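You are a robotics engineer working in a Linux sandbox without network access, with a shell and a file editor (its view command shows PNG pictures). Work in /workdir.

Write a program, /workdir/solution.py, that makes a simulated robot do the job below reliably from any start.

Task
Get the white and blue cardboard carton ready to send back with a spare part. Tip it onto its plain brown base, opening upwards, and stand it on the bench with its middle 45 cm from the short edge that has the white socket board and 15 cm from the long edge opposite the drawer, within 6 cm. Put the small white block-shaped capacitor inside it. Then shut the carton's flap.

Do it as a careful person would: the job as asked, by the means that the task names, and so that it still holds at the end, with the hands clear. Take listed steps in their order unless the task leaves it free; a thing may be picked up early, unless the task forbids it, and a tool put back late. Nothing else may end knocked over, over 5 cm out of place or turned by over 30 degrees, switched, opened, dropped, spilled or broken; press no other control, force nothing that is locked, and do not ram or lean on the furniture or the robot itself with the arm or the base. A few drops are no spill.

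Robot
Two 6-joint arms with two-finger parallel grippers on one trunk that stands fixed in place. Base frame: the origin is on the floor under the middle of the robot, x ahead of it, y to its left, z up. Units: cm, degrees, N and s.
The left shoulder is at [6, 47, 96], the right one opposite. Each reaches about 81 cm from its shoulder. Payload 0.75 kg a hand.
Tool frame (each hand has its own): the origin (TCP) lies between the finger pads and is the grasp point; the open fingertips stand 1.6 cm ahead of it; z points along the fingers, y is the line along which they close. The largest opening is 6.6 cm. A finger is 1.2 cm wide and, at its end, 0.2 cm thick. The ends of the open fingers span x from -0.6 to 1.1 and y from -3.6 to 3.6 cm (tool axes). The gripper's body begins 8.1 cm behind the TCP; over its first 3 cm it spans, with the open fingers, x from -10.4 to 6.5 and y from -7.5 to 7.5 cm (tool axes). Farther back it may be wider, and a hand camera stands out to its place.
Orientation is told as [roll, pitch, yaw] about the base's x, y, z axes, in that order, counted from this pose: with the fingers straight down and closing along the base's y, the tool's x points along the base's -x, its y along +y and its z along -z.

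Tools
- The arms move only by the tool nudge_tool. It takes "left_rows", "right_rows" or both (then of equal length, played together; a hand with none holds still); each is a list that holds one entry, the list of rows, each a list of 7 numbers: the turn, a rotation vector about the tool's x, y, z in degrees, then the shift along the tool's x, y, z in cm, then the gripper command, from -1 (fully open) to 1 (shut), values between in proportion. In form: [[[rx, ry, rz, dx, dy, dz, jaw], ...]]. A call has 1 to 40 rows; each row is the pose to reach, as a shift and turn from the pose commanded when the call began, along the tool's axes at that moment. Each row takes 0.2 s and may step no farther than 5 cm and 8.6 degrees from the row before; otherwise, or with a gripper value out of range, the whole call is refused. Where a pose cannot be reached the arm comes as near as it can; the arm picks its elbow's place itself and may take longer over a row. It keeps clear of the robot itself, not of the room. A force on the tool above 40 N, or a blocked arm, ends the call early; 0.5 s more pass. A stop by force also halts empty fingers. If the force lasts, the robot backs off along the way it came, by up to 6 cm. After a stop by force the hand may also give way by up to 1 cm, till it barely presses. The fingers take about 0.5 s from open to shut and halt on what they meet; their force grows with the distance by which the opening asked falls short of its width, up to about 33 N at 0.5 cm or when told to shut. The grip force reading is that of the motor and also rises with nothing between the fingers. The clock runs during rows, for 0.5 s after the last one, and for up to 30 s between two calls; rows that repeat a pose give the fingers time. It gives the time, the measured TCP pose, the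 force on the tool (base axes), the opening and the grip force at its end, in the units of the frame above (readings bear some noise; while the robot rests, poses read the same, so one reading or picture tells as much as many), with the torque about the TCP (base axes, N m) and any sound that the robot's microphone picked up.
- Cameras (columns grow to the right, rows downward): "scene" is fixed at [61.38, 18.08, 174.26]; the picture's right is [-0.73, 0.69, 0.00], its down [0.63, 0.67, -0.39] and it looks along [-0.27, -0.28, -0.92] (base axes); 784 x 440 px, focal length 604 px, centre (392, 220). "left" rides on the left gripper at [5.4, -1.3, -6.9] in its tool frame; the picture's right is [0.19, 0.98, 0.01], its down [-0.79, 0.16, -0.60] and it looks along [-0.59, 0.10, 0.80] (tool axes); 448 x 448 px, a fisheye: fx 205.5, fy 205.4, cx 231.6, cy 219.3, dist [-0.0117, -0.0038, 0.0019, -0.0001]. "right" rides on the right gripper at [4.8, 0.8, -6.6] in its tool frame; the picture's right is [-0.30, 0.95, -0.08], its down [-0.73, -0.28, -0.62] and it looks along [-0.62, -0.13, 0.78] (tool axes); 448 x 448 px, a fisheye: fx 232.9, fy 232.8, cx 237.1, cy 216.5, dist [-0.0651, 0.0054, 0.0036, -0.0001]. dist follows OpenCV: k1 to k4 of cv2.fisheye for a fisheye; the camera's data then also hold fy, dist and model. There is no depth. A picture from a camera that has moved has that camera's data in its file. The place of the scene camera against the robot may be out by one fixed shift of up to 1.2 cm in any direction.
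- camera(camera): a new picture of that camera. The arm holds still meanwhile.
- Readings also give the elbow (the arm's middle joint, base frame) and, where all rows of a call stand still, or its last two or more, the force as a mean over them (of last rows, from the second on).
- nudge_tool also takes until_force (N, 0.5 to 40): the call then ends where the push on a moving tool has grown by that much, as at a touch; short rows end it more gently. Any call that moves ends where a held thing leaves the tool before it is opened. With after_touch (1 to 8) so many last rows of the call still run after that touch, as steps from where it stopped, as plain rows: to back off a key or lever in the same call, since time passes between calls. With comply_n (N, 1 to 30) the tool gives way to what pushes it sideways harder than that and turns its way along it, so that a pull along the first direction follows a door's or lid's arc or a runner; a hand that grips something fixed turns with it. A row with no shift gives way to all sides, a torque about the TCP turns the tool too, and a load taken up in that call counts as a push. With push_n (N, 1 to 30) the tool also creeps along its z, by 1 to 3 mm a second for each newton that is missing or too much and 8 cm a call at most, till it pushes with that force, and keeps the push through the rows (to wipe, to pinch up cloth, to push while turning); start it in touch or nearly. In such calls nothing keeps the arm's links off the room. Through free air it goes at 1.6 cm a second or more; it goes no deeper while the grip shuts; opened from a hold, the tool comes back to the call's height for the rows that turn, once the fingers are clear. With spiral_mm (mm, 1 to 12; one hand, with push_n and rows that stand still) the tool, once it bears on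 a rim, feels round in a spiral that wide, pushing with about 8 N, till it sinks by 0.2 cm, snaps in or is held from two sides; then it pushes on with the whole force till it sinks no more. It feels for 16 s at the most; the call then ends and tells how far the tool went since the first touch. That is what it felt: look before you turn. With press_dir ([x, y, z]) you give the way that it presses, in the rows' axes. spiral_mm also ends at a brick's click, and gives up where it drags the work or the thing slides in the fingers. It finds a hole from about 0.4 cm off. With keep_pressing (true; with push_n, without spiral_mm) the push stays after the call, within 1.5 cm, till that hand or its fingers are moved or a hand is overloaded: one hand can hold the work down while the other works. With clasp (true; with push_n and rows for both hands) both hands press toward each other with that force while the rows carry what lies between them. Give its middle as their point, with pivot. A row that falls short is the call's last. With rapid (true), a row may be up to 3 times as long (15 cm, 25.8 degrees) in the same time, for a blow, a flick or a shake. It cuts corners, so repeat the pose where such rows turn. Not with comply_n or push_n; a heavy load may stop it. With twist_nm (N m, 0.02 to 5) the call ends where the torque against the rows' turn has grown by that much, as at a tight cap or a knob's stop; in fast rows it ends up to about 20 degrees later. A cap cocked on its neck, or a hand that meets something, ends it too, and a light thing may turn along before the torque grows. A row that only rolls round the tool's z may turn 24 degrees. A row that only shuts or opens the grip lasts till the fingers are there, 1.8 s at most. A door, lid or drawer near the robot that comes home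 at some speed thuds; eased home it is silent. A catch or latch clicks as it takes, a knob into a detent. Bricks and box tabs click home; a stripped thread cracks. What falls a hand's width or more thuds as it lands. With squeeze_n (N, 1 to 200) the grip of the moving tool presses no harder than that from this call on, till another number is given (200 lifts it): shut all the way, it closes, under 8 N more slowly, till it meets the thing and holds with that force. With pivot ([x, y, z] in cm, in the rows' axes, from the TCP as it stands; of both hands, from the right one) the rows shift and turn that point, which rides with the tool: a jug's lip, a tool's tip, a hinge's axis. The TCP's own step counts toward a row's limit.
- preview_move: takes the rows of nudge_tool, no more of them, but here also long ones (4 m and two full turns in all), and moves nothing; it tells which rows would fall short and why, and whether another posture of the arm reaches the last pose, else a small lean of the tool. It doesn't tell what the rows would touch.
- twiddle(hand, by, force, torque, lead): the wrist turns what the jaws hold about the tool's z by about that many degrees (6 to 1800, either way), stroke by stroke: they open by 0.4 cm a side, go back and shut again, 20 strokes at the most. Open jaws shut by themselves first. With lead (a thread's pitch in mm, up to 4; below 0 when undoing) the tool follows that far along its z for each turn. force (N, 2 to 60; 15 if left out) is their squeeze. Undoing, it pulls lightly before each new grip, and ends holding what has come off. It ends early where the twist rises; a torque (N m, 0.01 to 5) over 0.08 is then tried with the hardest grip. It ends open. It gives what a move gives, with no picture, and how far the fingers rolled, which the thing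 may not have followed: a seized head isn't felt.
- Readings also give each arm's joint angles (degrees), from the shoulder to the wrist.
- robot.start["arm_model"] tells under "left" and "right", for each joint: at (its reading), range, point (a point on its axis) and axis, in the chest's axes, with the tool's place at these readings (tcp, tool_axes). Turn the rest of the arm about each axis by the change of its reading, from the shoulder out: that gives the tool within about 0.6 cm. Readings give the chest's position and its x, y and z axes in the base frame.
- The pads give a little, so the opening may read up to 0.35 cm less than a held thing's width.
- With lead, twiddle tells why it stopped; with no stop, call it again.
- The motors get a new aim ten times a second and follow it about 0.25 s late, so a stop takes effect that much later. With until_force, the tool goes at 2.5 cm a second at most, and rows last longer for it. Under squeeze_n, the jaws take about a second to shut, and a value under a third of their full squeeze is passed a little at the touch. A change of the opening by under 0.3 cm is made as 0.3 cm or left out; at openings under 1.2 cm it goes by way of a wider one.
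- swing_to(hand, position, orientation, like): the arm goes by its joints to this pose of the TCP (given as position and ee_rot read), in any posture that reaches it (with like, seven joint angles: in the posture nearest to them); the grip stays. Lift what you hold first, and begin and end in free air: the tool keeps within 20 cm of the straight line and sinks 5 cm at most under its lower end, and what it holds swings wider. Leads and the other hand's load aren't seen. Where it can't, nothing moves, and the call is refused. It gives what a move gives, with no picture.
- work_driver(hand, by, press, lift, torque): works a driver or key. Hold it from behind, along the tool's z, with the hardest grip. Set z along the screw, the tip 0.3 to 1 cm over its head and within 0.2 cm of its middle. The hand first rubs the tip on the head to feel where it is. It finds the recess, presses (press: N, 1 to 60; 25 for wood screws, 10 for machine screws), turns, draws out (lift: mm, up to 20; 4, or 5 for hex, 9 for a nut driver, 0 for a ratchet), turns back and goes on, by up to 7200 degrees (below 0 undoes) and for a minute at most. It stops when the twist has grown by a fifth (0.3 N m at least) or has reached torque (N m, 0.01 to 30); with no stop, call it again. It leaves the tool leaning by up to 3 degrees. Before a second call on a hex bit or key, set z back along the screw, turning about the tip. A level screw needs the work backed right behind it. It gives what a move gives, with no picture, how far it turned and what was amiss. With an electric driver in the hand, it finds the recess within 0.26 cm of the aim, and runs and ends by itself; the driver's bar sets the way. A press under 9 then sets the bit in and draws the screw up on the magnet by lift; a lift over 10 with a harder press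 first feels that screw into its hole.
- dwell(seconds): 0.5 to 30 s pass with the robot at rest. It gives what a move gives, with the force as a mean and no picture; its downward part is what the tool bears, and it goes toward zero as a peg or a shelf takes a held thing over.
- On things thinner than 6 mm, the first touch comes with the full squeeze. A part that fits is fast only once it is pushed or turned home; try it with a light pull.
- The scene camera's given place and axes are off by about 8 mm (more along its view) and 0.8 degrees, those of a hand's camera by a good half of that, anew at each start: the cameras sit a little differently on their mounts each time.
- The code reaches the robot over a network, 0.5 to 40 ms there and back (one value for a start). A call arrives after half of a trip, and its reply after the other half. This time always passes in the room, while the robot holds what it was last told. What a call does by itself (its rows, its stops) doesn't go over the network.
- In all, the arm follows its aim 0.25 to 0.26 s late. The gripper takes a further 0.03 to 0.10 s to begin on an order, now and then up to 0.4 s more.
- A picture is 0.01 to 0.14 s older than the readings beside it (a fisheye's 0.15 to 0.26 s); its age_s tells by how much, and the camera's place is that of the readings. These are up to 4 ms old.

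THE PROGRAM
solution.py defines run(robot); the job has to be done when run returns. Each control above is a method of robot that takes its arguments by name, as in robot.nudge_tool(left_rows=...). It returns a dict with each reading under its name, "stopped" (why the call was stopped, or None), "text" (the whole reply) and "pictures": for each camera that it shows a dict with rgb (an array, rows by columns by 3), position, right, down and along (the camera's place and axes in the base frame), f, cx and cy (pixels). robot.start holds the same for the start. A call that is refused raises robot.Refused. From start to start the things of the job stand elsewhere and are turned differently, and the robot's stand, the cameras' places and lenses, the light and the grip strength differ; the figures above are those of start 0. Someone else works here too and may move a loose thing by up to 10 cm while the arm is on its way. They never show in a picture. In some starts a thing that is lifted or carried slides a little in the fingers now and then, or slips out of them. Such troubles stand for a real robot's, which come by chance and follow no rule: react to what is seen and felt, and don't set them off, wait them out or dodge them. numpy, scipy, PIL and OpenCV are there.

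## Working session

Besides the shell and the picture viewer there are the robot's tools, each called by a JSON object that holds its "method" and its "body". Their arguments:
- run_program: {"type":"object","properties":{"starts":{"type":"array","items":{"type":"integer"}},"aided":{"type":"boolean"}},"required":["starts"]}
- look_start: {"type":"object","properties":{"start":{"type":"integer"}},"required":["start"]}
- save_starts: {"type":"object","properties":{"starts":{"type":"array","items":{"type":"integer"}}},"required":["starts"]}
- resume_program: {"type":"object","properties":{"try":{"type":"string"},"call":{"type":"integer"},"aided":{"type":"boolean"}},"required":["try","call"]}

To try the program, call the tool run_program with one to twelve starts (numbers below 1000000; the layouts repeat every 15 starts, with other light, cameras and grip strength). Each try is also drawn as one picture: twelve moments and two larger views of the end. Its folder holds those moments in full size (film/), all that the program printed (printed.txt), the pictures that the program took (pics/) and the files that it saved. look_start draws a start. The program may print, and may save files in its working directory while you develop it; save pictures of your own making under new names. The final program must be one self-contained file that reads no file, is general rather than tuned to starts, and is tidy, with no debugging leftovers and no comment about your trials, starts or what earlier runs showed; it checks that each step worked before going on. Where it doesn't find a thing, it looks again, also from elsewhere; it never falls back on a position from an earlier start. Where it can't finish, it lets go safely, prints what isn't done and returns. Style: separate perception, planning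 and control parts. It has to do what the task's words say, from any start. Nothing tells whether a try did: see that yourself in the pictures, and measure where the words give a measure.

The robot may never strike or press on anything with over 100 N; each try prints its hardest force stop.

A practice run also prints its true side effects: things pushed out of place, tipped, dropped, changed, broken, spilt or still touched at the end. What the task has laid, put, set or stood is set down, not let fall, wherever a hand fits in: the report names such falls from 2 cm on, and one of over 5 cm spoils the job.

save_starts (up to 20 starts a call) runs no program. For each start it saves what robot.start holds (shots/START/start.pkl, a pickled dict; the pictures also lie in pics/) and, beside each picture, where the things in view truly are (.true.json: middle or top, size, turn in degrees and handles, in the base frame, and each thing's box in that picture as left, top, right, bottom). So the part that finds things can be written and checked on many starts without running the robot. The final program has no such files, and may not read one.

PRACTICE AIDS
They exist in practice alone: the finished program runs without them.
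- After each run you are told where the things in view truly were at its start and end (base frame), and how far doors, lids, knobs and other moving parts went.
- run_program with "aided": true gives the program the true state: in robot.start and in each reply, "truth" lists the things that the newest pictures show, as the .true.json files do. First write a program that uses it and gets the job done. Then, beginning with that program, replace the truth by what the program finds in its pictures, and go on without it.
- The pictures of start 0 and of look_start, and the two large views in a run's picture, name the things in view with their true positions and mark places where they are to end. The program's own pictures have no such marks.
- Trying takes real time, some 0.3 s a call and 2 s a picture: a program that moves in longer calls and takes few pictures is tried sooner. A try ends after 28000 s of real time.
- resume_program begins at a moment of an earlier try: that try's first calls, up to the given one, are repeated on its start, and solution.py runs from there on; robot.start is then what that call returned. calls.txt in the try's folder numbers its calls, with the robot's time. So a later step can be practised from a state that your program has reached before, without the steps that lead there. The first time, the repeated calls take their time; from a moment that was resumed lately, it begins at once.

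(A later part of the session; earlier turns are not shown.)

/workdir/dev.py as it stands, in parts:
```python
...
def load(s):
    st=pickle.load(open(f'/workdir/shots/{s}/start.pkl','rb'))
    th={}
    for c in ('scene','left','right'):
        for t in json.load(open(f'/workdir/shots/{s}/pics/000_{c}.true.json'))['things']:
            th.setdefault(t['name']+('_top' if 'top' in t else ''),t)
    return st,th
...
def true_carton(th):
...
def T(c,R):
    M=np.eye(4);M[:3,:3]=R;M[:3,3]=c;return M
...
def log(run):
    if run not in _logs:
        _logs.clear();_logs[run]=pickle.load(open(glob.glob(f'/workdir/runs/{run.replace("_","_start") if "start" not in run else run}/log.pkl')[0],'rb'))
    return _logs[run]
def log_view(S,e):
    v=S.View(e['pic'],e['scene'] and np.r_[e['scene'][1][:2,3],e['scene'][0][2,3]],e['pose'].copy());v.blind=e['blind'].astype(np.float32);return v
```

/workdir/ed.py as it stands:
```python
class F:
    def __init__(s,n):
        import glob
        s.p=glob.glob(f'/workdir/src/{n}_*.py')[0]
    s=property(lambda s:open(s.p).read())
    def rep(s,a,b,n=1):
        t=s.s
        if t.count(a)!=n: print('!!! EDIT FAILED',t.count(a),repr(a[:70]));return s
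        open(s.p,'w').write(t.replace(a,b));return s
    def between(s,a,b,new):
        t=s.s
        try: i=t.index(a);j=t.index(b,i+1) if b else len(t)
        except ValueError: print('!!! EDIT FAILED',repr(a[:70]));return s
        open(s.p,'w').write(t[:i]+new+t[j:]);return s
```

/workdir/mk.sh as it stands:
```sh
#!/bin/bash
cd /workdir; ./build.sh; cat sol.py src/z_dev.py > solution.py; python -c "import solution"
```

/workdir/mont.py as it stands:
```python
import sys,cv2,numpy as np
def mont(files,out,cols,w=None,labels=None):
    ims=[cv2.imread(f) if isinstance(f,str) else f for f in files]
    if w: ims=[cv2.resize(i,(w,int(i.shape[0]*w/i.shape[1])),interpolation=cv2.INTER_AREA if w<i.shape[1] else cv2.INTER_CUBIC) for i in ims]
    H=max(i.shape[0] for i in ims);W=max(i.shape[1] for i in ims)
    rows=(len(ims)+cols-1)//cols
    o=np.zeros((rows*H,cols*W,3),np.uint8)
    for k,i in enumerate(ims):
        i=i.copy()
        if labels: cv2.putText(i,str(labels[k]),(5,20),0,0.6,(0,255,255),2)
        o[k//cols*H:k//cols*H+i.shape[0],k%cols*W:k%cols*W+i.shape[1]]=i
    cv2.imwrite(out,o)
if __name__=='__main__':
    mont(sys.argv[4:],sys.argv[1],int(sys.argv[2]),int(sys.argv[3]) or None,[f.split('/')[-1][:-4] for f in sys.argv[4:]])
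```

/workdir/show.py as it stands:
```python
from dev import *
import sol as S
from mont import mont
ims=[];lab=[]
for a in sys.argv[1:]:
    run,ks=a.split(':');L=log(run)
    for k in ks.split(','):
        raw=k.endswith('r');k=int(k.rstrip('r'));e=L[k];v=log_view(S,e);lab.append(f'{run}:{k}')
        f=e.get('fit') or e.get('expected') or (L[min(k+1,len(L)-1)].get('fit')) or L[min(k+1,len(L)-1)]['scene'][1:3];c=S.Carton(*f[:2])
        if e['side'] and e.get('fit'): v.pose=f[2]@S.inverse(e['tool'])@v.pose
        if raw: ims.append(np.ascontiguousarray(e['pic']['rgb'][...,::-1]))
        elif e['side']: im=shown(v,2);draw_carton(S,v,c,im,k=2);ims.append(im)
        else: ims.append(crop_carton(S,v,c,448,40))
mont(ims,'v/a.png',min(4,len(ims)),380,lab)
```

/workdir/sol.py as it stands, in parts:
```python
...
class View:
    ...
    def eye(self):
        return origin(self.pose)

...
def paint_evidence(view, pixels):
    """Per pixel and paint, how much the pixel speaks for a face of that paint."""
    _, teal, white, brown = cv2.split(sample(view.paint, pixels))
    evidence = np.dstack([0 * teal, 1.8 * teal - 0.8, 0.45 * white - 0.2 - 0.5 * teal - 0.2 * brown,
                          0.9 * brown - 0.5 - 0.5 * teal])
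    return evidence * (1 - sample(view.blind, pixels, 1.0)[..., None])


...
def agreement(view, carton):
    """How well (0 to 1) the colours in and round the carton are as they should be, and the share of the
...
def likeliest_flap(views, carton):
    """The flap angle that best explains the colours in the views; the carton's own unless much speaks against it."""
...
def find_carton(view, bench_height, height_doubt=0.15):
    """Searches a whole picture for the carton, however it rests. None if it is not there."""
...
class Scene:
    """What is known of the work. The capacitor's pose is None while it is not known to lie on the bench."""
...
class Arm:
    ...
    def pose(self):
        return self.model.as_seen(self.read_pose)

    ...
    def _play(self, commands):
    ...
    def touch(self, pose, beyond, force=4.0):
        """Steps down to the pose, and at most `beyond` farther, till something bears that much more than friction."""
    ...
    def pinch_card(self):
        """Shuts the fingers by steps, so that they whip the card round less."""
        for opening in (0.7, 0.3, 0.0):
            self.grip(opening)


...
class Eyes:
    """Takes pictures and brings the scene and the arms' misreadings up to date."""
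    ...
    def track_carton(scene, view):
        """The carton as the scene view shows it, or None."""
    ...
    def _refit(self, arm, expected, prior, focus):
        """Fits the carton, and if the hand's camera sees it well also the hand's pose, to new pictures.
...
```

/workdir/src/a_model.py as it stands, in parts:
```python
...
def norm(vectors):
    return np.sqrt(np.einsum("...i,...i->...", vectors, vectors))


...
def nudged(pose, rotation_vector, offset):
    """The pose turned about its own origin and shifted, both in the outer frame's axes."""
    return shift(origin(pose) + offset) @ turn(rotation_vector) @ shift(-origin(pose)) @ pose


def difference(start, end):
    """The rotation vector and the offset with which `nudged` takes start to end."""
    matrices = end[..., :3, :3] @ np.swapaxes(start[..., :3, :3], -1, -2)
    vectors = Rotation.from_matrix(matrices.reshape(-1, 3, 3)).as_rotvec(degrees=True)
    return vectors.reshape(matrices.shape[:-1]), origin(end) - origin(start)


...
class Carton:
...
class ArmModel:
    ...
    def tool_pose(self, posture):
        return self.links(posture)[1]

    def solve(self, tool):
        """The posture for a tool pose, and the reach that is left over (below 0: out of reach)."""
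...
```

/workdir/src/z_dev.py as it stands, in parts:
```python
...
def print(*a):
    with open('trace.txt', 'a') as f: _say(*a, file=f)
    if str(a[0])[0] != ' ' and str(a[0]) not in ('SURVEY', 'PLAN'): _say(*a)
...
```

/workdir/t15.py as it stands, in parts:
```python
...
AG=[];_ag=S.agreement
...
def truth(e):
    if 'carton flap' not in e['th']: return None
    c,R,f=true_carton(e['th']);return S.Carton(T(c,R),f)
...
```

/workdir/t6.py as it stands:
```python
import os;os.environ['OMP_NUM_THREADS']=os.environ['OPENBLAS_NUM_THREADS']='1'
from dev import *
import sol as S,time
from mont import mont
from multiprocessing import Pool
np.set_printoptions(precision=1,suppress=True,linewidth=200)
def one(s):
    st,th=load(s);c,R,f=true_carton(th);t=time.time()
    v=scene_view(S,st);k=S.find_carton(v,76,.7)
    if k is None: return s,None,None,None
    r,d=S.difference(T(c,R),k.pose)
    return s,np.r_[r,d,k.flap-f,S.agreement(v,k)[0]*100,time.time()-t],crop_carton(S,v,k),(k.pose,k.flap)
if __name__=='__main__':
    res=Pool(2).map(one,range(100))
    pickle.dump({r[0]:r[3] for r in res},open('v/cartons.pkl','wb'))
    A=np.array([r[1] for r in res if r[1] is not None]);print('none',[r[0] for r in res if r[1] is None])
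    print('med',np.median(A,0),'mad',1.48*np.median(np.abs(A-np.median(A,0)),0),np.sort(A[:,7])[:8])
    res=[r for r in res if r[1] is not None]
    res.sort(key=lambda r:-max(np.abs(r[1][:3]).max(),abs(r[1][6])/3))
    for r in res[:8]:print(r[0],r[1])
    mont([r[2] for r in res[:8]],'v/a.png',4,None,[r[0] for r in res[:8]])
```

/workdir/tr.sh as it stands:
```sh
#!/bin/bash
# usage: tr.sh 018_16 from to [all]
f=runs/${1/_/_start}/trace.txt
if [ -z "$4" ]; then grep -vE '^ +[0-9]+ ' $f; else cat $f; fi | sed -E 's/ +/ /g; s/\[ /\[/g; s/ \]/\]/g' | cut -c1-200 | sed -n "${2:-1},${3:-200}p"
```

```bash
cd /workdir && ./tr.sh 025_19 1 300 a | grep -B14 -A8 -m1 'left the tool' | cut -c1-140; echo ----; ./tr.sh 025_3 1 400 a | grep -B12 -A62 -m1 'left the tool' | cut -c1-140
```

```text
SURVEY 8 [41.4 5.2 79.1] tilt 0.1 flap 122.3 | true low 75.0 tilt 0.8 flap 121.0 err [0.7 -0. -0.3][0. 0.6 0.6] bench 75.7 miss 26.7 cup [9.
PLAN carry the carton right 2.2 z [0. -0.2 -1.]
 24 approach_carton.grip r 3 t 59.9 [19. -47.4 118.7] F [6. -3. 6.] w 3.99 g 0.0 
 25 go.swing r 29 t 66.4 [30.9 4.1 95.2] F [-11. -25. -6.] w 3.99 g 0.1 
 refit 10 [99. 100. 100. 92.] [41.4 5.2 79.1] tilt 0.1 flap 122.6 | true low 75.0 tilt 0.8 flap 121.0 err [0.7 -0.1 -0.3][0. 0.6 0.6] mis [-
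 28 approach_carton.glide r 10 t 69.5 [32.3 3.9 87.7] F [1. 3. 6.] w 3.99 g 0.0 
 refit 12 [99. 87. 100. 56.] [41.3 5.1 79.1] tilt 0.1 flap 122.6 | true low 75.0 tilt 0.8 flap 121.0 err [0.7 -0.1 -0.1][-0.1 0.5 0.6] mis [
 31 settle.glide r 3 t 71.2 [32.2 3.3 86.3] F [12. 26. -2.] w 3.99 g 0.0 
 32 settle.glide r 3 t 72.3 [32.3 3.4 87.4] F [2. 7. -7.] w 3.99 g 0.1 
 33 stand_carton.glide r 9 t 74.6 [32.9 3.6 82.8] F [2. 2. 5.] w 3.99 g 0.1 
 refit 14 [100. 82. 100. 49.] [41.3 5.1 79.1] tilt 0.1 flap 123.1 | true low 75.0 tilt 0.8 flap 121.0 err [0.7 0. 0.][-0.1 0.5 0.6] mis [-0.
 36 settle.glide r 3 t 76.3 [32.7 3.2 81.4] F [-9. -21. 1.] w 3.99 g 0.0 
 37 settle.glide r 3 t 77.4 [32.9 3.5 81.9] F [-10. -21. 1.] w 3.99 g 0.1 
 38 pinch_card.grip r 3 t 78.8 [32.9 3.5 81.8] F [-4. -8. 3.] w 0.61 g 0.1 
 39 pinch_card.grip r 3 t 81.0 [33. 3.6 81.8] F [-2. -3. 1.] w 0.3 g 3.5 stopped in row 3 (right hand): the held thing left the tool
Setback: stopped in row 3 (right hand): the held thing left the tool; the commanded pose is now the measured one.
 40 touch.glide r 3 t 82.2 [33.1 3.6 81.8] F [-4. -8. 7.] w 0.27 g 2.5 
 41 touch.glide r 3 t 83.3 [33.1 3.7 81.7] F [1. 2. 9.] w 0.27 g 2.8 
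 42 touch.glide r 3 t 84.4 [33.1 3.8 81.4] F [-1. -2. 7.] w 0.3 g 3.0 
 43 touch.glide r 3 t 85.6 [33.1 3.8 81.2] F [2. 5. 8.] w 0.3 g 3.2 
 44 touch.glide r 3 t 86.7 [33. 3.8 80.7] F [-3. -6. 6.] w 0.27 g 1.9 
 45 set_carton_down.grip r 3 t 88.5 [33.1 3.8 80.7] F [1. 1. -0.] w 3.95 g 0.1 
 46 go.glide r 11 t 91.3 [31.4 3.1 87.] F [1. 0. -8.] w 3.95 g 0.0 
----
 20 go.swing r 23 t 50.9 [31.1 -41.2 116.9] F [11. 2. 7.] w 4.0 g 0.1 
 21 go.swing r 7 t 52.8 [18.9 -47.1 118.5] F [6. -3. 8.] w 4.0 g 0.0 
 cap 8 1.85 True [51.2 -13.9 77.6] [0. 0. 1.] err [0.8 0.2 -0.2] yaw -4 tilt 0
SURVEY 8 [53.6 1.5 81.9] tilt 90.0 flap 91.2 | true low 75.2 tilt 89.0 flap 90.5 err [0.8 0.6 -0.2][0.4 0.7 1.6] bench 76.7 miss 22.9 cup [1
PLAN carry the carton right 3.5 z [-0.1 -0.5 -0.9]
 23 go.swing r 29 t 65.9 [54.6 -17.2 85.1] F [-20. -5. 7.] w 4.0 g 0.1 
 refit 10 [100. 100. 100. 88.] [53.6 1.5 81.9] tilt 90.0 flap 90.7 | true low 75.2 tilt 89.0 flap 90.5 err [0.8 0.6 -0.2][0.4 0.7 1.6] mis [
 26 approach_carton.glide r 10 t 68.9 [52.8 -8. 84.5] F [-19. -9. 7.] w 4.0 g 0.0 
 refit 12 [100. 77. 100. 72.] [53.6 1.5 81.9] tilt 90.1 flap 90.6 | true low 75.2 tilt 89.0 flap 90.5 err [0.9 0.6 -0.2][0.4 0.7 1.6] mis [2
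 29 stand_carton.glide r 9 t 71.8 [50.1 -2.8 84.1] F [-2. -2. 2.] w 4.0 g 0.0 
 refit 14 [100. 54. 100. 56.] [53.6 1.5 81.9] tilt 90.0 flap 90.6 | true low 75.2 tilt 89.0 flap 90.5 err [0.8 0.6 -0.3][0.4 0.7 1.6] mis [2
 32 pinch_card.grip r 3 t 73.6 [50.1 -2.7 84.2] F [-7. -5. 5.] w 0.68 g 2.4 
 33 pinch_card.grip r 3 t 75.4 [50.1 -2.7 84.4] F [-9. -3. 4.] w 0.36 g 5.5 stopped in row 3 (right hand): the held thing left the tool
Setback: stopped in row 3 (right hand): the held thing left the tool; the commanded pose is now the measured one.
 34 touch.glide r 3 t 76.5 [50.2 -2.7 84.4] F [-11. -8. 8.] w 0.36 g 6.0 
 35 set_carton_down.grip r 3 t 77.9 [50.1 -2.7 84.1] F [-2. -1. 5.] w 3.96 g 0.0 
 36 go.glide r 11 t 80.6 [53.1 -8. 87.8] F [-1. 1. -8.] w 3.96 g 0.1 
 37 go.swing r 24 t 86.1 [18.2 -47.6 118.4] F [5. -3. 9.] w 3.96 g 0.1 
 cap 15 1.83 True [51.2 -13.9 77.6] [0. 0. 1.] err [0.2 0.4 -1.3] yaw -4 tilt 0
SURVEY 15 [54.7 1.1 83.] tilt 86.7 flap 78.3 | true low 75.2 tilt 89.0 flap 90.5 err [3.1 -7.9 -2.1][1. 0.5 2.7] bench 76.7 miss 21.9 cup [1
PLAN carry the carton right 2.2 z [-0.2 -0.5 -0.8]
 39 go.swing r 23 t 95.1 [37.2 -29.8 106.4] F [-6. -2. 1.] w 3.96 g 0.0 
 40 go.swing r 17 t 99.0 [53. -15.8 86.8] F [-15. -5. 7.] w 3.96 g 0.0 
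 refit 17 [100. 99. 100. 93.] [54.1 1.1 82.6] tilt 90.2 flap 91.2 | true low 75.2 tilt 89.0 flap 90.5 err [3.4 -2.4 -1.6][0.4 0.5 2.3] mis [
PLAN carry the carton right 3.1 z [-0.3 -0.7 -0.7]
 43 go.swing r 7 t 104.4 [54.1 -12.8 87.8] F [17. 5. -10.] w 3.96 g 0.2 
 refit 19 [100. 94. 100. 86.] [54. 1.1 82.4] tilt 90.3 flap 90.9 | true low 75.2 tilt 89.0 flap 90.5 err [2.7 -1.4 -1.1][0.3 0.5 2.1] mis [4
 46 approach_carton.glide r 10 t 107.5 [55.4 -4.1 86.] F [-17. -10. 5.] w 3.96 g 0.0 
 refit 21 [100. 72. 99. 50.] [54. 1.2 82.3] tilt 90.4 flap 90.3 | true low 75.2 tilt 89.0 flap 90.5 err [2.5 -0.9 -1.1][0.3 0.6 2.] mis [5. 
 49 stand_carton.glide r 10 t 110.5 [54.3 1.7 84.7] F [-16. -13. 7.] w 3.96 g 0.0 
 refit 23 [100. 65. 97. 45.] [54. 1.2 82.2] tilt 90.1 flap 90.6 | true low 75.2 tilt 89.0 flap 90.5 err [2.1 -0.9 -0.9][0.3 0.6 1.9] mis [4.
 52 pinch_card.grip r 3 t 112.7 [54.4 1.9 84.9] F [-6. -4. 1.] w 0.84 g 1.4 stopped in row 2 (right hand): the held thing left the tool
Setback: stopped in row 2 (right hand): the held thing left the tool; the commanded pose is now the measured one.
 53 touch.glide r 3 t 113.8 [54.4 1.9 85.] F [-2. -2. 6.] w 0.72 g 1.2 
 54 touch.glide r 3 t 115.5 [54.5 2. 84.9] F [-0. 0. 6.] w 0.68 g 2.2 
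 55 touch.glide r 3 t 116.7 [54.5 2. 84.9] F [-4. -3. 7.] w 0.7 g 3.4 
 56 touch.glide r 3 t 117.8 [54.7 1.9 84.8] F [-15. -10. 10.] w 0.76 g 4.3 
 57 set_carton_down.grip r 3 t 119.1 [54.4 1.8 83.5] F [-16. -9. 7.] w 3.96 g 0.0 
 58 go.glide r 14 t 122.5 [59.2 -4. 88.7] F [-0. 1. -7.] w 3.96 g 0.0 
 59 go.swing r 18 t 126.8 [49.3 -20.8 110.5] F [19. 6. 4.] w 3.96 g 0.1 
 60 go.swing r 23 t 131.9 [18.7 -47.3 118.7] F [6. 2. 8.] w 3.96 g 0.0 
 cap 24 1.88 True [51.2 -13.9 77.6] [0. 0. 1.] err [0.5 1.1 -1.4] yaw -4 tilt 0
SURVEY 24 [54. -0.2 83.1] tilt 84.3 flap 73.5 | true low 75.2 tilt 88.4 flap 90.5 err [-8. 3.7 1.5][0.6 -0.3 2.8] bench 76.7 miss 21.3 cup [
PLAN carry the carton right 1.5 z [-0.5 -0.3 -0.8]
 62 go.swing r 24 t 141.0 [53.1 -18. 88.] F [-21. -7. 1.] w 3.96 g 0.0 
 refit 26 [98. 97. 94. 93.] [53.9 0. 83.] tilt 86.1 flap 76.6 | true low 75.2 tilt 88.4 flap 90.5 err [-6.3 4.5 1.8][0.5 -0.1 2.7] mis [3. 5
 65 approach_carton.glide r 10 t 144.1 [50.5 -10.9 82.6] F [4. 1. 6.] w 3.96 g 0.0 
 refit 28 [98. 81. 98. 74.] [53.8 0.2 82.7] tilt 87.7 flap 80.1 | true low 75.2 tilt 88.4 flap 90.5 err [-4.1 4.1 1.5][0.4 0.1 2.4] mis [-2.
 68 settle.glide r 5 t 146.1 [50.1 -11.4 79.9] F [2. 1. 4.] w 3.96 g 0.1 
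 69 stand_carton.glide r 9 t 148.4 [48.3 -7.8 78.5] F [-2. -8. 12.] w 3.96 g 0.0 
 refit 30 [98. 73. 99. 65.] [53.8 0.4 82.6] tilt 88.8 flap 87.4 | true low 75.2 tilt 88.4 flap 90.5 err [-2.9 4.5 1.5][0.4 0.3 2.3] mis [-3.
 72 settle.glide r 4 t 150.3 [48.4 -7.1 78.7] F [-0. -14. 20.] w 3.96 g 0.0 
 73 settle.glide r 3 t 151.4 [48.2 -6.8 78.8] F [17. -9. 21.] w 3.96 g 0.0 
Setback: the arm fell short of its aim.
 74 go.glide r 11 t 154.2 [47. -10.1 80.8] F [18. 9. -10.] w 3.96 g 0.0 
Setback: the arm fell short of its aim.
 75 go.glide r 6 t 156.0 [47.2 -12.8 84.] F [17. 9. -9.] w 3.96 g 0.1 
 76 go.swing r 23 t 161.2 [18.6 -47.8 119.3] F [7. 1. 9.] w 3.96 g 0.0 
 cap 31 1.83 True [51.2 -13.9 77.6] [0. 0. 1.] err [0.7 0.2 -0.3] yaw -4 tilt 0
SURVEY 31 [53.5 0. 82.] tilt 89.7 flap 88.4 | true low 75.2 tilt 89.0 flap 90.5 err [-0.5 1.8 0.1][0.5 0.6 1.7] bench 76.7 miss 21.8 cup [13
PLAN carry the carton right 3.4 z [-0.1 -0.7 -0.7]
 78 go.swing r 24 t 170.4 [35.8 -29.8 110.2] F [-1. -1. 6.] w 3.96 g 0.0 
 79 go.swing r 16 t 174.2 [45.7 -20.4 97.4] F [2. -2. 5.] w 3.96 g 0.1 
 80 go.swing r 7 t 176.2 [54.2 -14.6 86.] F [-15. -5. 7.] w 3.96 g 0.0 
 refit 33 [99. 93. 100. 80.] [53.5 0. 82.] tilt 89.6 flap 87.5 | true low 75.2 tilt 89.0 flap 90.5 err [-0.5 1.6 0.][0.5 0.6 1.7] mis [-1.1 
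 83 approach_carton.glide r 10 t 179.2 [54.7 -5.3 84.1] F [-15. -10. 9.] w 3.96 g 0.1 
 refit 35 [99. 81. 99. 51.] [53.5 0. 82.] tilt 89.6 flap 88.6 | true low 75.2 tilt 89.0 flap 90.5 err [-0.4 1.5 0.1][0.5 0.6 1.7] mis [1.7 6
 86 settle.glide r 3 t 180.8 [54.8 -5.2 83.9] F [0. -1. -8.] w 3.96 g 0.0 
 87 settle.glide r 3 t 182.0 [55. -4.8 85.8] F [18. 7. -12.] w 3.96 g 0.1 
 88 stand_carton.glide r 9 t 184.3 [53. 0.4 84.8] F [-16. -12. 7.] w 3.96 g 0.0 
 refit 37 [99. 66. 99. 43.] [53.5 0.1 81.9] tilt 89.8 flap 91.0 | true low 75.2 tilt 89.0 flap 90.5 err [0.5 0.7 -0.3][0.5 0.7 1.6] mis [3.6
 91 pinch_card.grip r 3 t 186.3 [53.1 0.4 84.9] F [-8. -6. 6.] w 0.7 g 0.4 
 92 pinch_card.grip r 3 t 187.7 [53.2 0.5 84.9] F [-7. -6. 5.] w 0.3 g 1.7 
 93 pinch_card.grip r 3 t 188.8 [53.3 0.5 85.2] F [-2. -1. 5.] w 0.06 g 33.6 
 94 stand_carton.glide r 7 t 190.7 [53.4 -0.4 88.5] F [18. 11. -10.] w 0.0 g 33.3 
```

```bash
cd /workdir && ./tr.sh 025_10 1 400 a | grep -B9 -A6 'l [0-9].*passed its limit' | cut -c1-120 | sed 's/stopped in row.*/STOP/' | head -48
```

```text
PLAN take the capacitor left 0.0 z [-0. 0. -1.]
 66 take_capacitor.glide l 7 t 114.2 [38.1 53.7 81.] F [4. 1. 7.] w 5.32 g 0.0 
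 cap 25 1.66 True [37.1 52.4 77.4] [0. 0. 1.] err [0.4 -0.7 -0.1] yaw -2 tilt 0
 gauge 25 1.80 True [36.9 52.5 77.1] [0. 0. 1.] err [0.2 -0.5 -0.4] yaw -2 tilt 0
PLAN take the capacitor left 0.0 z [-0. 0. -1.]
 68 take_capacitor.glide l 3 t 116.3 [38. 53.7 80.7] F [4. -0. 8.] w 5.32 g 0.0 
 69 touch.glide l 5 t 117.8 [38. 53.7 78.2] F [4. 0. 8.] w 5.32 g 0.0 
 70 touch.glide l 3 t 119.0 [38. 53.7 77.9] F [2. 1. 7.] w 5.32 g 0.2 
 71 touch.glide l 3 t 120.1 [38. 53.7 77.9] F [1. -0. 16.] w 5.37 g 1.9 
 72 take_capacitor.grip l 3 t 121.0 [37.8 53.6 77.8] F [-5. 0. -6.] w 2.38 g 1.8 STOP
Setback: STOP
 73 go.glide l 8 t 123.2 [39.8 53.2 82.3] F [-1. 2. -10.] w 2.29 g 33.0 stops so far: 1, the hardest at 40 N
 74 go.swing l 7 t 125.2 [38.2 53.7 81.4] F [3. 0. 8.] w 2.29 g 32.7 stops so far: 1, the hardest at 40 N
 75 touch.glide l 5 t 126.8 [37.9 53.7 78.] F [4. 0. 7.] w 2.29 g 32.9 stops so far: 1, the hardest at 40 N
 76 touch.glide l 3 t 127.9 [37.9 53.8 77.9] F [3. -0. 12.] w 2.29 g 33.2 stops so far: 1, the hardest at 40 N
 77 give_up_capacitor.grip l 3 t 129.2 [38.2 53.8 77.9] F [4. 1. 8.] w 4.25 g 0.1 stops so far: 1, the hardest at 40 N
--
PLAN take the capacitor left 0.0 z [-0. 0. -1.]
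 86 take_capacitor.glide l 7 t 147.5 [38.1 53.9 80.9] F [3. -0. 6.] w 5.39 g 0.1 stops so far: 1, the hardest at 40 N
 cap 28 1.74 True [37.1 52.6 77.4] [0. 0. 1.] err [0.3 -0.5 -0.1] yaw -1 tilt 0
 gauge 28 1.77 True [37.1 52.6 77.4] [0. 0. 1.] err [0.3 -0.5 -0.1] yaw -1 tilt 0
PLAN take the capacitor left 0.0 z [-0. 0. -1.]
 88 take_capacitor.glide l 3 t 149.6 [38. 53.9 80.6] F [-4. -2. 3.] w 5.39 g 0.1 stops so far: 1, the hardest at 40 N
 89 touch.glide l 4 t 150.9 [38.2 53.9 78.4] F [3. -0. 7.] w 5.39 g 0.0 stops so far: 1, the hardest at 40 N
 90 touch.glide l 3 t 152.0 [38.2 53.9 78.] F [2. 0. 7.] w 5.39 g 0.1 stops so far: 1, the hardest at 40 N
 91 touch.glide l 3 t 153.1 [38.2 53.9 77.9] F [3. 0. 12.] w 5.41 g 1.0 stops so far: 1, the hardest at 40 N
 92 take_capacitor.grip l 3 t 154.0 [37.8 53.8 77.8] F [-6. -1. 4.] w 2.64 g 0.1 STOP
Setback: STOP
 93 go.glide l 8 t 156.2 [39.9 53.3 82.4] F [-3. 1. -12.] w 2.29 g 33.5 stops so far: 2, the hardest at 45 N
 94 go.swing l 7 t 158.2 [38.3 53.8 81.4] F [3. 0. 6.] w 2.29 g 32.7 stops so far: 2, the hardest at 45 N
 95 touch.glide l 5 t 159.8 [38. 53.9 78.] F [2. -0. 7.] w 2.29 g 32.7 stops so far: 2, the hardest at 45 N
 96 touch.glide l 3 t 160.9 [38. 53.9 77.8] F [2. 1. 12.] w 2.29 g 33.4 stops so far: 2, the hardest at 45 N
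 97 give_up_capacitor.grip l 3 t 162.2 [38.2 54. 77.9] F [-3. -0. 9.] w 4.22 g 0.0 stops so far: 2, the hardest at 45 N
--
 gauge 30 1.95 True [37. 52.8 77.4] [0. 0. 1.] err [0.1 -0.4 -0.1] yaw -1 tilt 0
PLAN take the capacitor left 0.0 z [-0. 0. -1.]
 106 take_capacitor.glide l 7 t 180.8 [38.4 54. 80.8] F [4. 0. 6.] w 5.39 g 0.0 stops so far: 2, the hardest at 45 N
 cap 31 1.69 True [37.3 52.6 77.4] [0. 0. 1.] err [0.4 -0.5 -0.1] yaw -1 tilt 0
 gauge 31 1.74 True [37.1 52.7 77.1] [0. 0. 1.] err [0.2 -0.4 -0.4] yaw -1 tilt 0
PLAN take the capacitor left 0.0 z [-0. 0. -1.]
 108 take_capacitor.glide l 3 t 182.9 [38.1 54. 80.5] F [2. -1. 7.] w 5.39 g 0.1 stops so far: 2, the hardest at 45 N
 109 touch.glide l 5 t 184.4 [38.2 54. 77.9] F [2. -0. 6.] w 5.39 g 0.0 stops so far: 2, the hardest at 45 N
 110 touch.glide l 3 t 185.6 [38.2 54. 77.9] F [2. 1. 16.] w 5.43 g 1.9 stops so far: 2, the hardest at 45 N
 111 take_capacitor.grip l 3 t 186.4 [37.6 53.9 77.8] F [-4. -1. 9.] w 3.52 g 0.1 STOP
Setback: STOP
 112 go.glide l 8 t 188.5 [40. 55.6 81.9] F [-1. -1. -11.] w 2.29 g 32.5 stops so far: 3, the hardest at 45 N
 113 go.swing l 7 t 190.6 [38.5 54.2 81.] F [3. 1. 7.] w 2.29 g 32.3 stops so far: 3, the hardest at 45 N
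 114 touch.glide l 5 t 192.1 [38.1 54. 77.9] F [1. 2. 13.] w 2.29 g 33.5 stops so far: 3, the hardest at 45 N
```

```bash
cd /workdir && cat > t22.py <<'EOF'
from t15 import *
from mont import mont
def one(run):
    L=log(run);o=[];base=None
    for k,e in enumerate(L):
        t=truth(e)
        if t is None or 'survey' not in e['who'] or e['side']: continue
        v=log_view(S,e);rng=np.random.default_rng(k)
        if base is None: base=e['scene'][1][:3,3]-t.centre
        for j in range(int(sys.argv[2])+1):
            p=e['scene'][1] if j==0 else S.nudged(e['scene'][1],S.Z*rng.normal()*7,np.r_[rng.normal(size=2)*1.2,0])
            sc=S.Scene(e['scene'][0],None,S.Carton(p,e['scene'][2]));AG.clear();c=S.Eyes.track_carton(sc,v)
            if c is None: o.append(f'{run}:{k}.{j} NONE');continue
            r,d=S.difference(t.pose,c.pose)
            if S.norm(r)>3.5 or S.norm(d-base)>1.1 or abs(c.flap-t.flap)>9: o.append(f'{run}:{k}.{j} {r} {d-base} tilt {c.tilt:.0f} flap {c.flap:.0f}/{t.flap:.0f} ag {(np.array(AG)[:,0]*100).round()}')
            else: o.append('')
    return o
if __name__=='__main__':
    o=sum(Pool(2).map(one,sys.argv[1].split(',')),[]);b=[x for x in o if x];print('\n'.join(b[:25]));print(len(b),'bad of',len(o))
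EOF
time python t22.py 025_3,025_19,025_10,025_38,019_16,018_91,016_14,021_65 3; python show.py 025_3:8,15,24,15r
```

```text
025_3:15.0 [ 3.1 -7.9 -2.1] [ 0.7 -0.1  1.5] tilt 87 flap 78/90 ag [95.]
025_3:15.1 [-3.9 -8.1 -3.3] [-0.2  0.6  1.2] tilt 81 flap 97/90 ag [98.]
025_3:15.3 [  0.5 -11.1  -4. ] [ 0.9 -0.5  1.8] tilt 83 flap 73/90 ag [96.]
025_3:24.0 [-8.   3.7  1.5] [ 0.3 -0.8  1.6] tilt 84 flap 73/90 ag [97.]
025_3:24.1 [-10.7   4.5   2.9] [ 0.3 -1.1  1.9] tilt 83 flap 71/90 ag [96.]
025_3:24.2 [-8.3  3.6  1.4] [ 0.3 -0.8  1.6] tilt 84 flap 73/90 ag [97.]
025_3:24.3 [-11.2   0.8   0.7] [0.  0.7 1.7] tilt 80 flap 97/90 ag [97.]
025_3:44.0 [ 0.4 -0.   0. ] [ 0.1 -0.1  0.3] tilt 0 flap 100/91 ag [97.]
025_3:60.3 [0.9 0.7 0.9] [ 0.1 -0.1  0.3] tilt 0 flap 91/114 ag [92. 95. 95.]
025_19:44.2 [ 1.  -0.2  1.3] [ 0.   0.3 -0. ] tilt 0 flap 14/-0 ag [95.]
025_10:51.2 [ 0.2 -0.   3.6] [-0.1 -0.1 -0.1] tilt 0 flap 0/-0 ag [97.]
025_38:37.1 [0.  0.  5.1] [ 0.2 -1.6 -0. ] tilt 0 flap 1/-0 ag [96.]
019_16:4.3 [-0.1 -0.2 -0.9] [ 0.   0.2 -0.3] tilt 90 flap 68/84 ag [99.]
019_16:11.1 [-4.4 -3.8 -0.3] [ 0.3 -0.3  0.3] tilt 84 flap 101/85 ag [97.]
018_91:37.1 [ 0.  -0.   4.7] [-0.5  0.   0. ] tilt 0 flap 1/-0 ag [92. 93. 93.]
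15 bad of 208
real	1m41.934s
user	3m12.430s
sys	0m0.544s
```

```bash
cd /workdir && cat > e1.py <<'EOF'
from ed import F
F('a').rep('''    @property
    def corners(self):''','''    @property
    def lean(self):
        """By how many degrees, about two axes, the carton is off lying flat on one of its faces."""
        upward = self.pose[2, :3]
        return np.degrees(np.delete(upward, np.argmax(np.abs(upward))))

    @property
    def corners(self):''')
F('b').between("    upward = carton.pose[2, :3]","def paint_evidence(",'''    body, flap = carton.corners[:8, 2].min(), carton.corners[8:, 2].min()
    give = np.clip(0.25 * norm(carton.lean), 0.5, 4.0) if carton.flap > 30 else 0.3     # shut, it hardly shows a lean
    return np.r_[carton.lean / give, (min(body, flap) - bench_height) / height_doubt, max(body - flap, 0.0) / 0.3]


''').rep("(0.93 if 3 < carton.tilt < 45 else 1.0)","(0.95 if norm(carton.lean) > 3 else 1.0)")
F('g').between("        match = agreement(view, carton)[0]\n","    def _refit(",'''        found = find_carton(view, scene.height) if rating(carton) < 0.99 else None
        if found and rating(found) > rating(carton) + 0.01:
            unchanged = replace(found, flap=scene.carton.flap)
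            carton = unchanged if rating(unchanged) > rating(found) - 0.005 else found
        return carton if rating(carton) > 0.8 else None

''').rep('''        before = replace(scene.carton, flap=likeliest_flap([view], scene.carton))
''','''        def rating(carton):
            return agreement(view, carton)[0] - 0.015 * (norm(carton.lean) > 3)

        before = replace(scene.carton, flap=likeliest_flap([view], scene.carton))
''')
F('f').between("    def pinch_card(self):",None,'''    def pinch_card(self):
        """Shuts the fingers by steps, so that they whip the card round less."""
        for opening in (0.7, 0.3):
            with suppress(Setback):         # the robot takes card that turns between the pads for lost
                self.grip(opening)
        self.grip(0.0)
''').rep('''    def grip(self, opening):''','''    def ease_off(self):
        """Raises the shoulder's aim till the tool just lifts from what it has touched."""
        height = self.pose[2, 3]
        for _ in range(8):
            if self.pose[2, 3] < height + 0.08:
                self.drag = max(self.drag - 0.5, -self.SHOULDER_DRAG)
                self._play(self.model.tool_pose(np.array([self.model.solve(self.command)[0] - 0.5 * SHOULDER] * 2)))

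    def grip(self, opening):''').rep("self.drag * np.eye(6)[1]","self.drag * SHOULDER").rep('''class Setback(Exception):''','''SHOULDER = np.eye(6)[1]     # the joint that lowers the arm


class Setback(Exception):''')
F('a').rep("from dataclasses","from contextlib import suppress\nfrom dataclasses")
F('g').rep('''        arm.touch(down, 0.8)
''','''        arm.touch(down, 0.8)
        arm.ease_off()
''')
EOF
python e1.py; ./mk.sh; python t6.py;  python t22.py 025_3,025_19,025_10,025_38,019_16,018_91,016_14,021_65 3
```

```text
none []
med [ 0.1 -0.   0.   0.1  0.2  0.5  0.4 99.8  2.7] mad [0.4 0.3 0.6 1.2 0.9 0.6 1.3 0.3 0.1] [95.6 96.1 96.2 97.6 98.1 98.1 98.3 98.3]
12 [ 0.9 -6.3 -1.2  0.8 -0.4 -0.3  1.5 99.8  2.7]
42 [-0.4 -6.2 -1.9 -1.8  2.  -1.4  3.5 99.6  2.8]
36 [-1.1 -5.8  0.7 -0.3  2.2 -1.   3.7 99.5  2.5]
3 [ 2.9 -4.7 -0.8  0.   0.4  0.5 -0.7 99.9  2.7]
50 [-0.8 -3.5  0.3 -0.6 -0.1  0.   1.2 99.7  2.6]
63 [ 0.4  0.6 -0.5 -0.8 -0.1  0.7 -9.6 99.8  2.8]
39 [-0.2  0.1 -0.5  1.3 -2.2  0.8 -8.3 99.9  2.7]
72 [ 0.8 -0.1  0.7  1.  -0.2  0.6 -7.  99.9  2.5]
025_3:44.0 [0.3 0.1 0. ] [ 0.1 -0.1  0.3] tilt 0 flap 100/91 ag [97. 98. 98. 97. 97.]
1 bad of 208
```

```bash
cd /workdir && python - <<'EOF'
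from dev import *
import sol as S
K=pickle.load(open('v/cartons.pkl','rb'))
for s in range(100):
    st,th=load(s);c,R,f=true_carton(th);t=S.Carton(T(c,R),f);k=S.Carton(*K[s])
    if S.norm(t.lean)>2.5 or S.norm(k.lean)>2.5: print(s,t.lean.round(1),round(t.tilt),f,'est',k.lean.round(1),round(k.flap))
EOF
```

```text
3 [6.3 1.9] 88 92.7 est [0.9 2.4] 92
5 [-4.6  4. ] 86 88.0 est [-5.5  5.3] 87
6 [6.9 0.5] 90 71.1 est [6.4 0.2] 72
11 [7.5 0.7] 89 88.9 est [6.  0.9] 87
12 [6.3 1.3] 89 88.1 est [0.1 0.2] 90
18 [ 0.  10.8] 79 85.5 est [ 0.1 10.1] 84
20 [0.  5.7] 84 76.3 est [-1.   5.8] 76
21 [3.4 8.4] 82 83.5 est [2.6 7.4] 87
24 [0.  0.3] 90 81.0 est [-1.2  2.3] 81
26 [ 7.4 -0.2] 90 89.8 est [7. 1.] 92
27 [6.3 0.9] 89 85.8 est [ 5.4 -0.3] 87
33 [ 0.  11.3] 79 86.4 est [ 0.1 10.1] 87
35 [ 0.  13.6] 76 87.4 est [-0.7 13.1] 87
36 [5.2 3.2] 87 73.9 est [0.  0.3] 78
41 [ 4.6 -9.2] 99 80.1 est [ 4.4 -9.9] 81
42 [ 6.3 -0.1] 90 82.2 est [0.1 0.1] 86
48 [ 0.  11.2] 79 86.9 est [ 0.3 11.2] 84
50 [ 0.  14.5] 75 89.6 est [-3.5 15.2] 91
51 [ 6.3 -0. ] 90 80.0 est [ 5.9 -0.8] 81
56 [7.4 0.5] 89 85.5 est [6.8 0.8] 92
57 [7.5 0.5] 90 90.3 est [8.1 1. ] 89
63 [5.8 2.3] 88 93.6 est [6.  1.6] 84
65 [ 0.  14.3] 76 89.7 est [ 1.7 14.5] 88
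66 [6.9 0.8] 89 89.7 est [ 6.3 -0.1] 87
71 [7.4 1. ] 89 86.4 est [7.2 1.1] 87
72 [6.3 1. ] 89 89.9 est [6.2 0.2] 83
78 [ 0.  11.2] 79 86.9 est [ 1.2 10.6] 85
80 [-6.3 -0. ] 90 81.1 est [-6.3  0. ] 87
81 [6.9 0.3] 90 74.7 est [5.7 1. ] 77
86 [7.5 0.2] 90 79.0 est [6.7 1.2] 78
87 [6.3 1.2] 89 82.2 est [6.1 0.8] 81
93 [ 0.  12.9] 77 88.3 est [ 1.  13.7] 89
95 [0.  9.4] 81 77.4 est [-0.7  8.4] 80
96 [6.9 0.3] 90 89.5 est [5.7 1.2] 89
```

```bash
cd /workdir && cat > e1.py <<'EOF'
from ed import F
F('a').rep('''    @property
    def corners(self):''','''    @property
    def stands_askew(self):
        return 3.0 < self.tilt < 45.0

    @property
    def corners(self):''')
F('b').rep("""    give = np.clip(0.25 * norm(carton.lean), 0.5, 4.0) if carton.flap > 30 else 0.3     # shut, it hardly shows a lean
""","""    give = np.clip((0.8 if carton.tilt > 45 else 0.25) * norm(carton.lean), 0.6, 6.0)
    if carton.flap < 30:        # shut, it hardly shows a lean
        give = 0.3
""").rep("(0.95 if norm(carton.lean) > 3 else 1.0)","(0.93 if carton.stands_askew else 1.0)")
F('g').rep("0.015 * (norm(carton.lean) > 3)","0.001 * norm(carton.lean) - 0.015 * carton.stands_askew")
EOF
python e1.py; ./mk.sh; python t6.py;  python t22.py 025_3,025_19,025_10,025_38,019_16,018_91,016_14,021_65 3
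```

```text
none []
med [ 0.1 -0.   0.   0.1  0.2  0.5  0.3 99.8  2.7] mad [0.5 0.4 0.5 1.1 0.9 0.6 1.2 0.3 0.1] [95.6 96.1 96.2 97.6 97.9 98.  98.2 98.4]
36 [ 0.2 -0.2  0.   0.1  1.8 -0.2 15.8 99.4  2.6]
99 [ -0.8  -2.3  -0.2   2.2  -2.6   0.2 -11.2 100.    2.6]
63 [ 0.4  0.5 -0.5 -0.8 -0.1  0.6 -9.5 99.8  2.8]
50 [-0.5 -3.1  0.3 -0.5 -0.1  0.   2.9 99.6  2.8]
39 [-0.3  0.1 -0.4  1.3 -2.2  0.8 -7.9 99.9  2.6]
83 [ 2.6 -0.3  0.1  0.9  0.4  0.7 -0.6 99.   2.8]
24 [ -0.4  -2.3   0.2   0.6  -0.3  -0.    0.2 100.    2.7]
72 [ 0.8 -0.1  0.7  1.  -0.2  0.6 -7.  99.9  2.5]
025_3:44.0 [0.3 0.  0. ] [ 0.1 -0.1  0.3] tilt 0 flap 100/91 ag [97. 98. 98. 97. 97.]
1 bad of 208
```

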